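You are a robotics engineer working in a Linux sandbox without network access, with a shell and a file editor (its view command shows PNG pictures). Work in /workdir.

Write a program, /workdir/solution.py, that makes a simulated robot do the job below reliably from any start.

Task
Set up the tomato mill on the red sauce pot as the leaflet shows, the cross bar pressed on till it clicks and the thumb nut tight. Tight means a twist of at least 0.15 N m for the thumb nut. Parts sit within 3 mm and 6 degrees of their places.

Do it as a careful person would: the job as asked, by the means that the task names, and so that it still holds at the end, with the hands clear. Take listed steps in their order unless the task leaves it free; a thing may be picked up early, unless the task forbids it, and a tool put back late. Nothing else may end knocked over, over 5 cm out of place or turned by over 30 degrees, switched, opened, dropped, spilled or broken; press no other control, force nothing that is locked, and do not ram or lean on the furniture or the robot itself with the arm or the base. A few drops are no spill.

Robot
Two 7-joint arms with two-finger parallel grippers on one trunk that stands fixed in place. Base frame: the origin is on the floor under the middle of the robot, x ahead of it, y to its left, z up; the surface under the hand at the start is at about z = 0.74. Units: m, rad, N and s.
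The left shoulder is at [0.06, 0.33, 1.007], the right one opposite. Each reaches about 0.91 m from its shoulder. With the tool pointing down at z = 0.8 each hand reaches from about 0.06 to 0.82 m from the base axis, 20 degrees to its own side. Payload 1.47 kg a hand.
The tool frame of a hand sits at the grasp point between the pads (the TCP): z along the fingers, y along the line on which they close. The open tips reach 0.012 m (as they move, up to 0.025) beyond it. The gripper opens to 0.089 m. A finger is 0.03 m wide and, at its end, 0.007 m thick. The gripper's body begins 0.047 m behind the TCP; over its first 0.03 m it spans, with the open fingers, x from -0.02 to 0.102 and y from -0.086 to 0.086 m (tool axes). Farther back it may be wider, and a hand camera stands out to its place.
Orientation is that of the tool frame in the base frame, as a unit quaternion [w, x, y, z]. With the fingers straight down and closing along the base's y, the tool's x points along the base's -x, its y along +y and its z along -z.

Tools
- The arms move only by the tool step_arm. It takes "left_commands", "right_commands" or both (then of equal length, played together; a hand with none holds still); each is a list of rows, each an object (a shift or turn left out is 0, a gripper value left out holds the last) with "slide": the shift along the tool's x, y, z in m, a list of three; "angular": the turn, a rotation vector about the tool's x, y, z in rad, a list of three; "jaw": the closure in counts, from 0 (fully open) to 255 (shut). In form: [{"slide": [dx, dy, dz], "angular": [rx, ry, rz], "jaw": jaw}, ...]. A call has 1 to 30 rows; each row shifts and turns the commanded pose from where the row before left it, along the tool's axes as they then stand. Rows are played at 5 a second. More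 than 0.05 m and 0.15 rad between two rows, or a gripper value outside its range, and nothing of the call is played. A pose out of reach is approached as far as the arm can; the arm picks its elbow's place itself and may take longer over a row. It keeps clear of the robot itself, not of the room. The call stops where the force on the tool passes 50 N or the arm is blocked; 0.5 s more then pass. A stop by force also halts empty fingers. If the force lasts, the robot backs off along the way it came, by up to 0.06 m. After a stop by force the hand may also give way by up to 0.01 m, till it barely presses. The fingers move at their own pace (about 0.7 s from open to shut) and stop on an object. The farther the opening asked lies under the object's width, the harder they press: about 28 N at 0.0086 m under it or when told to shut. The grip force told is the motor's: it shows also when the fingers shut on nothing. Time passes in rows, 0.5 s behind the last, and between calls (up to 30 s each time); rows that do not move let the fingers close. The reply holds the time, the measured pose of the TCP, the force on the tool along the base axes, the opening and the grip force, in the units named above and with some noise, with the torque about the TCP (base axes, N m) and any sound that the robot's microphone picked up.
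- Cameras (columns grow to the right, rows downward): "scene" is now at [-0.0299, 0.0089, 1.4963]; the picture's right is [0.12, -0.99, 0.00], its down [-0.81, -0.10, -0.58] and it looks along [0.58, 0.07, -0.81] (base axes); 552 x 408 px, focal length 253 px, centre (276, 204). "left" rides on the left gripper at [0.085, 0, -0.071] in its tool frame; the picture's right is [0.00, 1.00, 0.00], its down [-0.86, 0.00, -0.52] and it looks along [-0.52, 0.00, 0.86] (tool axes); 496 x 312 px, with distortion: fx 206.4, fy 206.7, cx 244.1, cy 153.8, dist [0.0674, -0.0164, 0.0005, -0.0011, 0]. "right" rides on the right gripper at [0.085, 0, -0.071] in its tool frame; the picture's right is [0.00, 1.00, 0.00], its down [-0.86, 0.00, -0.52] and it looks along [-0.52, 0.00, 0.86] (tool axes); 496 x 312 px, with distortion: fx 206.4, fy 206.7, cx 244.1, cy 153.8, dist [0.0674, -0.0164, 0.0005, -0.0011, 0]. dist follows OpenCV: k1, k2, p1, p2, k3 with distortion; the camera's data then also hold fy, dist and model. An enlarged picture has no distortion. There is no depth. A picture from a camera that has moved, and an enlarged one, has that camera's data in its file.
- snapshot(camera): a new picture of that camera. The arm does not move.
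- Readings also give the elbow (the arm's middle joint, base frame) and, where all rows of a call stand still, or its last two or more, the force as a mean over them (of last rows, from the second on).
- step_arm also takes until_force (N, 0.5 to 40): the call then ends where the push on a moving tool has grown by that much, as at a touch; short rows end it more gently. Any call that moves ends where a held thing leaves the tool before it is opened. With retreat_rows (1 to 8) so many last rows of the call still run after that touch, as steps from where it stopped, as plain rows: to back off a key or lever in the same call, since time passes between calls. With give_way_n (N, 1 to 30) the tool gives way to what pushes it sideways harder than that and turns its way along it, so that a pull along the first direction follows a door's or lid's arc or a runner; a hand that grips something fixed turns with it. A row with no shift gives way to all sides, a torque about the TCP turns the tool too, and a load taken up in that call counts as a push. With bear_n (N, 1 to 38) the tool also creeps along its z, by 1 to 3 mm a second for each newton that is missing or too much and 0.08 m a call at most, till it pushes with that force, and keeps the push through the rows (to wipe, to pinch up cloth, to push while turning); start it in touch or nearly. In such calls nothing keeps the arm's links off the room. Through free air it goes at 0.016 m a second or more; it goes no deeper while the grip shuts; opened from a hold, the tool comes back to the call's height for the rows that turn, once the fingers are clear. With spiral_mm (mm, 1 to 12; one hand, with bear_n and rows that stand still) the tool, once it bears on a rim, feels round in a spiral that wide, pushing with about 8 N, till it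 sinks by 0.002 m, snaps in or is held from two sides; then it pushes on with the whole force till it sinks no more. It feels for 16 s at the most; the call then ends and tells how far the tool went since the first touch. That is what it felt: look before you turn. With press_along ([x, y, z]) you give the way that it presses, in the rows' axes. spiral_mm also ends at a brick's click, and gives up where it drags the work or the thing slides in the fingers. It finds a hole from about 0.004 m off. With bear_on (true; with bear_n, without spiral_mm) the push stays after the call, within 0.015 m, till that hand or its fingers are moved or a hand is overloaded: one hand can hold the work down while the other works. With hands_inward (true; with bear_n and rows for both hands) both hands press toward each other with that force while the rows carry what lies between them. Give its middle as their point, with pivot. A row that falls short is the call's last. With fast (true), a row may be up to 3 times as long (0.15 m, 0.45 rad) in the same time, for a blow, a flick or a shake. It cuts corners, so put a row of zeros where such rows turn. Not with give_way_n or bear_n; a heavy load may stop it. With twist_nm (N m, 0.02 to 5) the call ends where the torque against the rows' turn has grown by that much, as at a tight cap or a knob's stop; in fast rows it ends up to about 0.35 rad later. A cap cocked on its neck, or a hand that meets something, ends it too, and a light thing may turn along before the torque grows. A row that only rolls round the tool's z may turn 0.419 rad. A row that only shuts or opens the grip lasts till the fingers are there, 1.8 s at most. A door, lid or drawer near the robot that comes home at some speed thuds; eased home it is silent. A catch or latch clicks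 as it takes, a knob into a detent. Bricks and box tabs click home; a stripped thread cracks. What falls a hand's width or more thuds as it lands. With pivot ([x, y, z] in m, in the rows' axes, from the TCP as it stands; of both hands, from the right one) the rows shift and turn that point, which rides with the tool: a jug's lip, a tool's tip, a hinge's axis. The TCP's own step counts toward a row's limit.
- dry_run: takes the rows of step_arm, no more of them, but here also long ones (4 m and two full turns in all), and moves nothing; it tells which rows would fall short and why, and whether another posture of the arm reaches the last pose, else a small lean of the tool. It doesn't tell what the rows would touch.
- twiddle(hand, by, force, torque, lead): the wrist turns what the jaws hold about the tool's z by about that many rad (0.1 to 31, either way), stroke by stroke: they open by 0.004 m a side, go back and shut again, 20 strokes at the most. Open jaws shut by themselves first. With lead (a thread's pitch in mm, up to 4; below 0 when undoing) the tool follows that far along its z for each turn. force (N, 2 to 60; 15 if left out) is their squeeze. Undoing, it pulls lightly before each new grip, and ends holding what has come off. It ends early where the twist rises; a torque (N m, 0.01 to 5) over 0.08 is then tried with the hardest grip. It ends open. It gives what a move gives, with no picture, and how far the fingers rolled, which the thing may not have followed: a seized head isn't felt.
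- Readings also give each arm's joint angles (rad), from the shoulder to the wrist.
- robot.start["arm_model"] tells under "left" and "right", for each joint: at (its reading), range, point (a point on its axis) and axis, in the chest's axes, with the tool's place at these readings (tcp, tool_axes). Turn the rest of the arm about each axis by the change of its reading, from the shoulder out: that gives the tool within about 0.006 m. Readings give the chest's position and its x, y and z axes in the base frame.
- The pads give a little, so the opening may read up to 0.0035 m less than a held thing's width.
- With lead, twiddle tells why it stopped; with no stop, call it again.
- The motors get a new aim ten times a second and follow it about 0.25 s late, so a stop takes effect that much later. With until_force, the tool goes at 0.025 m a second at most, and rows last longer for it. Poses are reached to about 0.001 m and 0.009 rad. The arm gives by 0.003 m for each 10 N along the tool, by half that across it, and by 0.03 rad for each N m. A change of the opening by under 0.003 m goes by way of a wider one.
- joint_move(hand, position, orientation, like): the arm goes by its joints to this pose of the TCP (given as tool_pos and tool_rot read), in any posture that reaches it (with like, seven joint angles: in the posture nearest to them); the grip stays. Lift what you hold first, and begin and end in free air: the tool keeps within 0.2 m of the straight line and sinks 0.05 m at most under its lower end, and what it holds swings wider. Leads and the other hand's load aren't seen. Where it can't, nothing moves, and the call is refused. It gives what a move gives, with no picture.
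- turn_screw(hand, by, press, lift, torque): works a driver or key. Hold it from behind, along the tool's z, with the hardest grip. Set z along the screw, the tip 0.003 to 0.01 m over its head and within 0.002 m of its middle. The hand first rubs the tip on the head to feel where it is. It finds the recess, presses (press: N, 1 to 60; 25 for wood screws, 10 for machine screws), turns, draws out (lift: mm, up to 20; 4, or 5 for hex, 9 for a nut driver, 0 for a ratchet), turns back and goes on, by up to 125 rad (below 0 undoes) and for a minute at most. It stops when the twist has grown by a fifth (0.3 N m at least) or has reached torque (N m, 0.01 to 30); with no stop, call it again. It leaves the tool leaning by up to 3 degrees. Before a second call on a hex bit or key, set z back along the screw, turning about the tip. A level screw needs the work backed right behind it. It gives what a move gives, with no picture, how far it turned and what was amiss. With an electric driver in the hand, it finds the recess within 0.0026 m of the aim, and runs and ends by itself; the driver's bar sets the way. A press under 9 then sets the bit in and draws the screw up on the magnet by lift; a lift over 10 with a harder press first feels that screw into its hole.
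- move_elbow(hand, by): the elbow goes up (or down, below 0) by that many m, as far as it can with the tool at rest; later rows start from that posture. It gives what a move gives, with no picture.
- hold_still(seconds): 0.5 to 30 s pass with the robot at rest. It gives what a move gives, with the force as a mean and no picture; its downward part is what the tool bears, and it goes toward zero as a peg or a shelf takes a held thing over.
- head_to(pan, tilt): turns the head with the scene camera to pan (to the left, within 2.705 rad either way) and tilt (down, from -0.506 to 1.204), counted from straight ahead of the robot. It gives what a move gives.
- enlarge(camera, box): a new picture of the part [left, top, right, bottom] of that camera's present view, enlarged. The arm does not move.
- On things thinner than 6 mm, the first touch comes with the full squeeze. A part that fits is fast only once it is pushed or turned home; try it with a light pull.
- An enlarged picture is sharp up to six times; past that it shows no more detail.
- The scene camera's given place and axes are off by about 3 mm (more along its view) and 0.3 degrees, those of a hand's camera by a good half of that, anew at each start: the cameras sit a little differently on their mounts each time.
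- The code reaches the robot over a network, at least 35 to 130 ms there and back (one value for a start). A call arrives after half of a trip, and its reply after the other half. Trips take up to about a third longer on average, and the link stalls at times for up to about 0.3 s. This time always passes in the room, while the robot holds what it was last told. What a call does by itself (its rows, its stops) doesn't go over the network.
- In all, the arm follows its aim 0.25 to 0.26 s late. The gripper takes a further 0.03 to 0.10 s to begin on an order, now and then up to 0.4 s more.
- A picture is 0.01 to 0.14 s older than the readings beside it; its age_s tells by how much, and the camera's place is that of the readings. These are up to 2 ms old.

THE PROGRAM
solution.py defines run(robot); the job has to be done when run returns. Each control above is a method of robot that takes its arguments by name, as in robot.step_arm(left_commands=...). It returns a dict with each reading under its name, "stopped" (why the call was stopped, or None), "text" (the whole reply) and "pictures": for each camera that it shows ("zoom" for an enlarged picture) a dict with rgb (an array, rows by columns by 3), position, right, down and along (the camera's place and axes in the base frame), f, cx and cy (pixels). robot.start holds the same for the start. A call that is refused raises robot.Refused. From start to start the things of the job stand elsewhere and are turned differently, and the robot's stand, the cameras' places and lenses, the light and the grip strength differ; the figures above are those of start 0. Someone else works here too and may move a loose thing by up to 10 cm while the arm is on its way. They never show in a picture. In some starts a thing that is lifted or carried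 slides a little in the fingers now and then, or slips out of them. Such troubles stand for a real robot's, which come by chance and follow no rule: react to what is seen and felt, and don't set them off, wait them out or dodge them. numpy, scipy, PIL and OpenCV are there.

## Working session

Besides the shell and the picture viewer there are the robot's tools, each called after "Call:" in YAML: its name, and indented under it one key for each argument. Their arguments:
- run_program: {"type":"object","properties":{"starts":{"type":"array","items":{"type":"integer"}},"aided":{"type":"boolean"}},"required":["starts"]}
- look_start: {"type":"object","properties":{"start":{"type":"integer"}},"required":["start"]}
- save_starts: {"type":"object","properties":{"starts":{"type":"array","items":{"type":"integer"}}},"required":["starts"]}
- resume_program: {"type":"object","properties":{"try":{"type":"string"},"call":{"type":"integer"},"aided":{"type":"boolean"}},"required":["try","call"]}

Start 0 reads:
t: 0.0
left_tool_pos: [0.3903, 0.035, 1.0679]
left_tool_rot: [0.0, 0.0, 1.0, 0.0]
left_wrist_force: [0.1, 0.3, -0.3]
left_wrist_torque: [-0.01, 0.01, 0.02]
left_finger_gap: 0.0889
left_grasp_force: 0.2
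left_joint angles: [0.574, -0.127, 0.145, 1.888, 0.019, 1.377, -2.428]
left_elbow: [0.0691, 0.3147, 1.3044]
right_tool_pos: [0.4391, -0.3712, 1.1108]
right_tool_rot: [0.0, 0.0, 1.0, 0.0]
right_wrist_force: [0.6, 0.4, -0.3]
right_wrist_torque: [0.02, 0.01, 0.0]
right_finger_gap: 0.0888
right_grasp_force: 0.0
right_joint angles: [-1.089, -0.473, 0.738, 1.937, 0.311, 1.566, 2.731]
right_elbow: [0.0443, -0.2253, 1.2869]
chest position: [-0.0001, -0.0001, 1.0068]
chest axes: [[1.0, 0.0, 0.0], [0.0, 1.0, 0.0], [0.0, 0.0, 1.0]]
head pan, tilt: [0.122, 0.951]
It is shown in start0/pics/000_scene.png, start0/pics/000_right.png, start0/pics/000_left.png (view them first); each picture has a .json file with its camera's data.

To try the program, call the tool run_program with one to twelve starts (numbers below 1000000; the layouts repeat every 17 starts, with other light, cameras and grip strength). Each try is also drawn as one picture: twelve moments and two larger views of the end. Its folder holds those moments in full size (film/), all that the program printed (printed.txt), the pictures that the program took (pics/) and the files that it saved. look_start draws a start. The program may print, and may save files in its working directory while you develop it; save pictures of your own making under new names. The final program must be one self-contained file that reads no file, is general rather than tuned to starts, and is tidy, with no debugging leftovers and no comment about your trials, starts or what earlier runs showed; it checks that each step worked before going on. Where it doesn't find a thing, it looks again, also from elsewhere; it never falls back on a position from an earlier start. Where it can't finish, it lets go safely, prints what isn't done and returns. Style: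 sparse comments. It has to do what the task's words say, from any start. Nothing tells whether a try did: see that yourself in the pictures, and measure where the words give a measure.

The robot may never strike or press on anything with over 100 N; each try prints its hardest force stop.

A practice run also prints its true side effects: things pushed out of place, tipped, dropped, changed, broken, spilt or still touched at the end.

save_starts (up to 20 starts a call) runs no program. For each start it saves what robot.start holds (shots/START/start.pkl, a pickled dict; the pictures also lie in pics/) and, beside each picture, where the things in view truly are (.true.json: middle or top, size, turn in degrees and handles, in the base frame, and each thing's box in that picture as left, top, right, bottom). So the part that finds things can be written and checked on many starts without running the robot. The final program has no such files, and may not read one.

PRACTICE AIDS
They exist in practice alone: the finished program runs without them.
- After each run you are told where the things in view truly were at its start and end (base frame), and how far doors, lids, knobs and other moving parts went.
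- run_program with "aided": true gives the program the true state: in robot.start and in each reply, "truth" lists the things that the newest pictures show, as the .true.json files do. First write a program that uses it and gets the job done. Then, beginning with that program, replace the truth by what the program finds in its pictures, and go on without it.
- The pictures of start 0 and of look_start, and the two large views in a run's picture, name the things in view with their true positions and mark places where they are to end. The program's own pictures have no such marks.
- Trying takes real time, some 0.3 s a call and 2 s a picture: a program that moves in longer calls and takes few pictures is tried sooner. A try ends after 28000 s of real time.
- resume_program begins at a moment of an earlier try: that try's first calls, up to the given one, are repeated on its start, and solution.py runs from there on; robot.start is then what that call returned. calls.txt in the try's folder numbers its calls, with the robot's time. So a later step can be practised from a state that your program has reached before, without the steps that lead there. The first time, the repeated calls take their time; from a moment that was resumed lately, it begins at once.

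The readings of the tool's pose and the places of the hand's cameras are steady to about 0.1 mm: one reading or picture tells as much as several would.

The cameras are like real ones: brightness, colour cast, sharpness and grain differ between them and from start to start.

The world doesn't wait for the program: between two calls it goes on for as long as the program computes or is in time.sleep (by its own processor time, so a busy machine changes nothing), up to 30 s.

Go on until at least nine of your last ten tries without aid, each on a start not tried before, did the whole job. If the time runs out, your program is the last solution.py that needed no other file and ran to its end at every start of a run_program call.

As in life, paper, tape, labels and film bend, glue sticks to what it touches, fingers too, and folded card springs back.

```bash
cd /workdir; ls -laR . | head -50; cat start0/pics/*.json; nproc; free -g; python3 -c "import cv2, scipy, numpy; print(cv2.__version__, scipy.__version__, numpy.__version__)"
```

```text
.:
total 16
drwxr-xr-x  4 agent agent 4096 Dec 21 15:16 .
drwxr-xr-x 22 root  root  4096 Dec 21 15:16 ..
drwxr-xr-x  2 agent agent 4096 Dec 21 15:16 pics
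drwxr-xr-x  3 agent agent 4096 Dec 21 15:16 start0

./pics:
total 8
drwxr-xr-x 2 agent agent 4096 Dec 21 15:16 .
drwxr-xr-x 4 agent agent 4096 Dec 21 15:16 ..

./start0:
total 12
drwxr-xr-x 3 agent agent 4096 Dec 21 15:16 .
drwxr-xr-x 4 agent agent 4096 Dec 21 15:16 ..
drwxr-xr-x 2 agent agent 4096 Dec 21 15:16 pics

./start0/pics:
total 708
drwxr-xr-x 2 agent agent   4096 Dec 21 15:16 .
drwxr-xr-x 3 agent agent   4096 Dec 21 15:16 ..
-rw-r--r-- 1 agent agent    274 Jan  1  1970 000_left.json
-rw-r--r-- 1 agent agent 200922 Jan  1  1970 000_left.png
-rw-r--r-- 1 agent agent    273 Jan  1  1970 000_right.json
-rw-r--r-- 1 agent agent 191919 Jan  1  1970 000_right.png
-rw-r--r-- 1 agent agent    197 Jan  1  1970 000_scene.json
-rw-r--r-- 1 agent agent 303122 Jan  1  1970 000_scene.png
{"position": [0.306, 0.0347, 1.1386], "right": [-0.0013, 1.0, -0.0005], "down": [0.8559, 0.0014, 0.5171], "along": [0.5171, 0.0002, -0.8559], "f": 206.4, "cx": 244.1, "cy": 153.8, "fy": 206.7, "dist": [0.0674, -0.0164, 0.0005, -0.0011, 0], "model": "radial", "age_s": 0.103}{"position": [0.3541, -0.3709, 1.1817], "right": [-0.0008, 1.0, -0.0], "down": [0.8561, 0.0008, 0.5168], "along": [0.5168, 0.0004, -0.8561], "f": 206.4, "cx": 244.1, "cy": 153.8, "fy": 206.7, "dist": [0.0674, -0.0164, 0.0005, -0.0011, 0], "model": "radial", "age_s": 0.105}{"position": [-0.0299, 0.0089, 1.4963], "right": [0.1222, -0.9925, 0.0], "down": [-0.8078, -0.0994, -0.581], "along": [0.5767, 0.071, -0.8139], "f": 253.3, "cx": 276.0, "cy": 204.0, "age_s": 0.098}2
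               total        used        free      shared  buff/cache   available
Mem:               3           0           3           0           0           3
Swap:              0           0           0
4.12.0 1.16.1 2.3.5
```

View /workdir/start0/pics/000_scene.png

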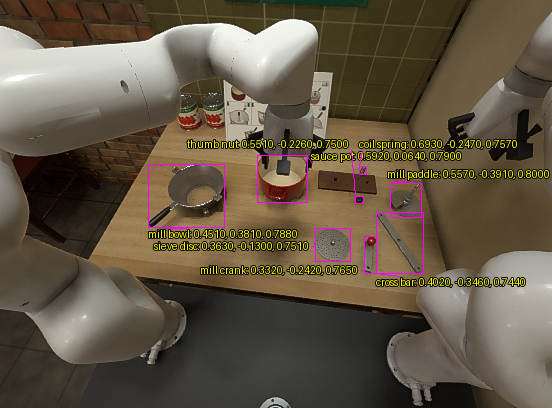

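View /workdir/start0/pics/000_right.png

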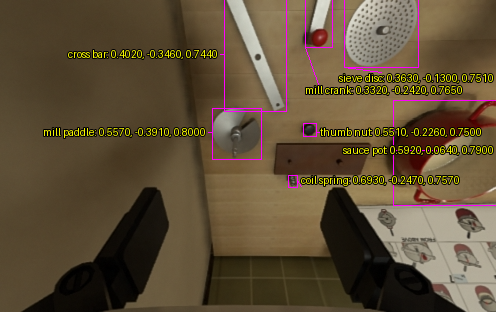

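View /workdir/start0/pics/000_left.png

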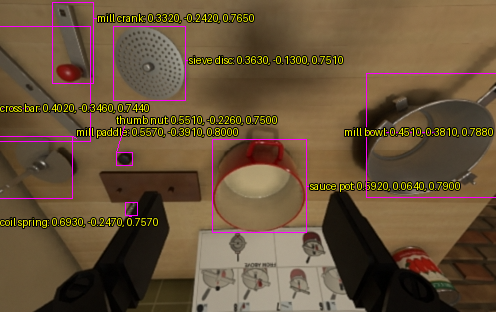

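Call:
save_starts:
  starts: [0,1,2,3,4,5,6,7,8,9,10,11,12,13,14,15,16]

```text
shots/0: start.pkl, pics/000_scene.true.json, pics/000_right.true.json, pics/000_left.true.json
shots/1: start.pkl, pics/000_scene.true.json, pics/000_right.true.json, pics/000_left.true.json
shots/2: start.pkl, pics/000_scene.true.json, pics/000_right.true.json, pics/000_left.true.json
shots/3: start.pkl, pics/000_scene.true.json, pics/000_right.true.json, pics/000_left.true.json
shots/4: start.pkl, pics/000_scene.true.json, pics/000_right.true.json, pics/000_left.true.json
shots/5: start.pkl, pics/000_scene.true.json, pics/000_right.true.json, pics/000_left.true.json
shots/6: start.pkl, pics/000_scene.true.json, pics/000_right.true.json, pics/000_left.true.json
shots/7: start.pkl, pics/000_scene.true.json, pics/000_right.true.json, pics/000_left.true.json
shots/8: start.pkl, pics/000_scene.true.json, pics/000_right.true.json, pics/000_left.true.json
shots/9: start.pkl, pics/000_scene.true.json, pics/000_right.true.json, pics/000_left.true.json
shots/10: start.pkl, pics/000_scene.true.json, pics/000_right.true.json, pics/000_left.true.json
shots/11: start.pkl, pics/000_scene.true.json, pics/000_right.true.json, pics/000_left.true.json
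shots/12: start.pkl, pics/000_scene.true.json, pics/000_right.true.json, pics/000_left.true.json
shots/13: start.pkl, pics/000_scene.true.json, pics/000_right.true.json, pics/000_left.true.json
shots/14: start.pkl, pics/000_scene.true.json, pics/000_right.true.json, pics/000_left.true.json
shots/15: start.pkl, pics/000_scene.true.json, pics/000_right.true.json, pics/000_left.true.json
shots/16: start.pkl, pics/000_scene.true.json, pics/000_right.true.json, pics/000_left.true.json
```

```bash
cd /workdir; ls shots/0 shots/0/pics; cat shots/0/pics/000_scene.true.json; echo; python3 -c "
import pickle
d=pickle.load(open('shots/0/start.pkl','rb'))
for k,v in d.items():
    if k=='pictures':
        for c,p in v.items(): print(c,{a:(b if a!='rgb' else b.shape) for a,b in p.items()})
    else: print(k,':',v)
"
```

```text
shots/0:
pics
start.pkl

shots/0/pics:
000_left.json
000_left.png
000_left.true.json
000_right.json
000_right.png
000_right.true.json
000_scene.json
000_scene.png
000_scene.true.json
{"time_s": 0.0, "things": [{"name": "sauce pot", "centre": [0.592, 0.064, 0.79], "size": [0.249, 0.18, 0.1], "yaw": -6.0, "tilt": 0, "foot_top_z": [0.74, 0.84], "box": [257, 155, 307, 202]}, {"name": "mill bowl", "centre": [0.451, 0.381, 0.788], "size": [0.226, 0.301, 0.097], "yaw": 61.0, "tilt": 0, "foot_top_z": [0.74, 0.837], "box": [148, 164, 224, 227]}, {"name": "sieve disc", "centre": [0.363, -0.13, 0.751], "size": [0.116, 0.116, 0.022], "yaw": 104.0, "tilt": 0, "foot_top_z": [0.74, 0.762], "box": [315, 228, 350, 261]}, {"name": "mill paddle", "centre": [0.557, -0.391, 0.8], "size": [0.11, 0.11, 0.12], "yaw": 154.0, "tilt": 0, "foot_top_z": [0.74, 0.86], "box": [390, 183, 421, 217]}, {"name": "coil spring", "centre": [0.693, -0.247, 0.757], "size": [0.017, 0.017, 0.033], "yaw":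 87.0, "tilt": 0, "foot_top_z": [0.74, 0.773], "box": [359, 166, 366, 174]}, {"name": "mill crank", "centre": [0.332, -0.242, 0.765], "size": [0.104, 0.026, 0.05], "yaw": -6.0, "tilt": 0, "foot_top_z": [0.74, 0.79], "box": [364, 236, 376, 273]}, {"name": "cross bar", "centre": [0.402, -0.346, 0.744], "size": [0.226, 0.024, 0.008], "yaw": 26.0, "tilt": 0, "foot_top_z": [0.74, 0.748], "box": [376, 212, 423, 273]}, {"name": "thumb nut", "centre": [0.551, -0.226, 0.75], "size": [0.026, 0.026, 0.019], "yaw": 13.0, "tilt": 0, "foot_top_z": [0.74, 0.759], "box": [355, 196, 363, 203]}]}
stopped : None
text : t: 0.0
left_tool_pos: [0.3903, 0.035, 1.0679]
left_tool_rot: [0.0, 0.0, 1.0, 0.0]
left_wrist_force: [0.1, 0.3, -0.3]
left_wrist_torque: [-0.01, 0.01, 0.02]
left_finger_gap: 0.0889
left_grasp_force: 0.2
left_joint angles: [0.574, -0.127, 0.145, 1.888, 0.019, 1.377, -2.428]
left_elbow: [0.0691, 0.3147, 1.3044]
right_tool_pos: [0.4391, -0.3712, 1.1108]
right_tool_rot: [0.0, 0.0, 1.0, 0.0]
right_wrist_force: [0.6, 0.4, -0.3]
right_wrist_torque: [0.02, 0.01, 0.0]
right_finger_gap: 0.0888
right_grasp_force: 0.0
right_joint angles: [-1.089, -0.473, 0.738, 1.937, 0.311, 1.566, 2.731]
right_elbow: [0.0443, -0.2253, 1.2869]
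chest position: [-0.0001, -0.0001, 1.0068]
chest axes: [[1.0, 0.0, 0.0], [0.0, 1.0, 0.0], [0.0, 0.0, 1.0]]
head pan, tilt: [0.122, 0.951]
t : 0.0
left_tool_pos : [0.3903, 0.035, 1.0679]
left_tool_rot : [0.0, 0.0, 1.0, 0.0]
left_wrist_force : [0.1, 0.3, -0.3]
left_wrist_torque : [-0.01, 0.01, 0.02]
left_finger_gap : 0.0889
left_grasp_force : 0.2
left_joint angles : [0.574, -0.127, 0.145, 1.888, 0.019, 1.377, -2.428]
left_elbow : [0.0691, 0.3147, 1.3044]
right_tool_pos : [0.4391, -0.3712, 1.1108]
right_tool_rot : [0.0, 0.0, 1.0, 0.0]
right_wrist_force : [0.6, 0.4, -0.3]
right_wrist_torque : [0.02, 0.01, 0.0]
right_finger_gap : 0.0888
right_grasp_force : 0.0
right_joint angles : [-1.089, -0.473, 0.738, 1.937, 0.311, 1.566, 2.731]
right_elbow : [0.0443, -0.2253, 1.2869]
chest position : [-0.0001, -0.0001, 1.0068]
chest axes : [[1.0, 0.0, 0.0], [0.0, 1.0, 0.0], [0.0, 0.0, 1.0]]
head pan, tilt : [0.122, 0.951]
scene {'position': array([-0.0299,  0.0089,  1.4963]), 'right': array([ 0.1222, -0.9925,  0.    ]), 'down': array([-0.8078, -0.0994, -0.581 ]), 'along': array([ 0.5767,  0.071 , -0.8139]), 'f': 253.3, 'cx': 276.0, 'cy': 204.0, 'age_s': 0.098, 'rgb': (408, 552, 3)}
right {'position': array([ 0.3541, -0.3709,  1.1817]), 'right': array([-8.e-04,  1.e+00, -0.e+00]), 'down': array([8.561e-01, 8.000e-04, 5.168e-01]), 'along': array([ 5.168e-01,  4.000e-04, -8.561e-01]), 'f': 206.4, 'cx': 244.1, 'cy': 153.8, 'fy': 206.7, 'dist': array([ 0.0674, -0.0164,  0.0005, -0.0011,  0.    ]), 'model': 'radial', 'age_s': 0.105, 'rgb': (312, 496, 3)}
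left {'position': array([0.306 , 0.0347, 1.1386]), 'right': array([-1.3e-03,  1.0e+00, -5.0e-04]), 'down': array([0.8559, 0.0014, 0.5171]), 'along': array([ 5.171e-01,  2.000e-04, -8.559e-01]), 'f': 206.4, 'cx': 244.1, 'cy': 153.8, 'fy': 206.7, 'dist': array([ 0.0674, -0.0164,  0.0005, -0.0011,  0.    ]), 'model': 'radial', 'age_s': 0.103, 'rgb': (312, 496, 3)}
arm_model : {'left': {'at': [0.57386, -0.12671, 0.14451, 1.88862, 0.01833, 1.37776, -2.42775], 'range': [[-3.05433, 3.05433], [-2.02458, 2.05949], [-3.05433, 3.05433], [-0.05236, 3.15905], [-3.05433, 3.05433], [-1.65806, 3.10669], [-3.05433, 3.05433]], 'point': [[0.06, 0.33, 0.0], [0.06, 0.33, 0.0], [0.0289, 0.3501, 0.2907], [0.0681, 0.3158, 0.2972], [0.3325, 0.0849, 0.3078], [0.3325, 0.0849, 0.3078], [0.39, 0.0351, 0.2108]], 'axis': [[0.0, 0.0, -1.0], [0.5428, 0.8398, 0.0], [0.1061, -0.0686, -0.992], [0.6572, 0.7535, 0.0182], [-0.742, 0.6425, 0.1913], [0.6546, 0.756, 0.0002], [-0.0005, 0.0002, 1.0]], 'slides': [False, False, False, False, False, False, False], 'tcp': [0.3901, 0.0351, 0.061], 'tool_axes': [[-1.0, -0.0002, -0.0005], [-0.0002, 1.0, -0.0002], [0.0005, -0.0002, -1.0]]}, 'right': {'at': [-1.08856, -0.47246, 0.7381, 1.93766, 0.31119, 1.56556, 2.73231], 'range': [[-3.05433, 3.05433], [-2.02458, 2.05949], [-3.05433, 3.05433], [-0.05236, 3.15905], [-3.05433, 3.05433], [-1.65806, 3.10669], [-3.05433, 3.05433]], 'point': [[0.06, -0.33, 0.0], [0.06, -0.33, 0.0], [-0.0018, -0.2119, 0.2609], [0.0455, -0.2261, 0.2786], [0.3695, -0.3408, 0.3506], [0.3695, -0.3408, 0.3506], [0.4392, -0.3711, 0.2536]], 'axis': [[0.0, 0.0, 1.0], [0.8859, 0.4638, 0.0], [-0.211, 0.4031, 0.8905], [0.3774, 0.8739, -0.3062], [0.9174, -0.398, -0.0052], [0.398, 0.9174, -0.0001], [0.0, 0.0, -1.0]], 'slides': [False, False, False, False, False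, False, False], 'tcp': [0.4392, -0.3711, 0.1038], 'tool_axes': [[-1.0, 0.0, 0.0], [0.0, 1.0, 0.0], [0.0, 0.0, -1.0]]}}
```

```bash
cd /workdir; python3 -c "
import cv2,numpy as np
ims=[cv2.imread(f'shots/{i}/pics/000_scene.png') for i in range(17)]
print([im.shape for im in ims])
ims=[cv2.resize(im,(552,408)) for im in ims]
for i,im in enumerate(ims): cv2.putText(im,str(i),(5,25),0,0.8,(0,255,255),2)
ims.append(np.zeros_like(ims[0]))
cv2.imwrite('/tmp/a.png',np.vstack([np.hstack(ims[r*3:r*3+3]) for r in range(3)]))
cv2.imwrite('/tmp/b.png',np.vstack([np.hstack(ims[r*3:r*3+3]) for r in range(3,6)]))
"
```

```text
[(408, 552, 3), (408, 552, 3), (408, 552, 3), (408, 552, 3), (408, 552, 3), (408, 552, 3), (408, 552, 3), (408, 552, 3), (408, 552, 3), (408, 552, 3), (408, 552, 3), (408, 552, 3), (408, 552, 3), (408, 552, 3), (408, 552, 3), (408, 552, 3), (408, 552, 3)]
```

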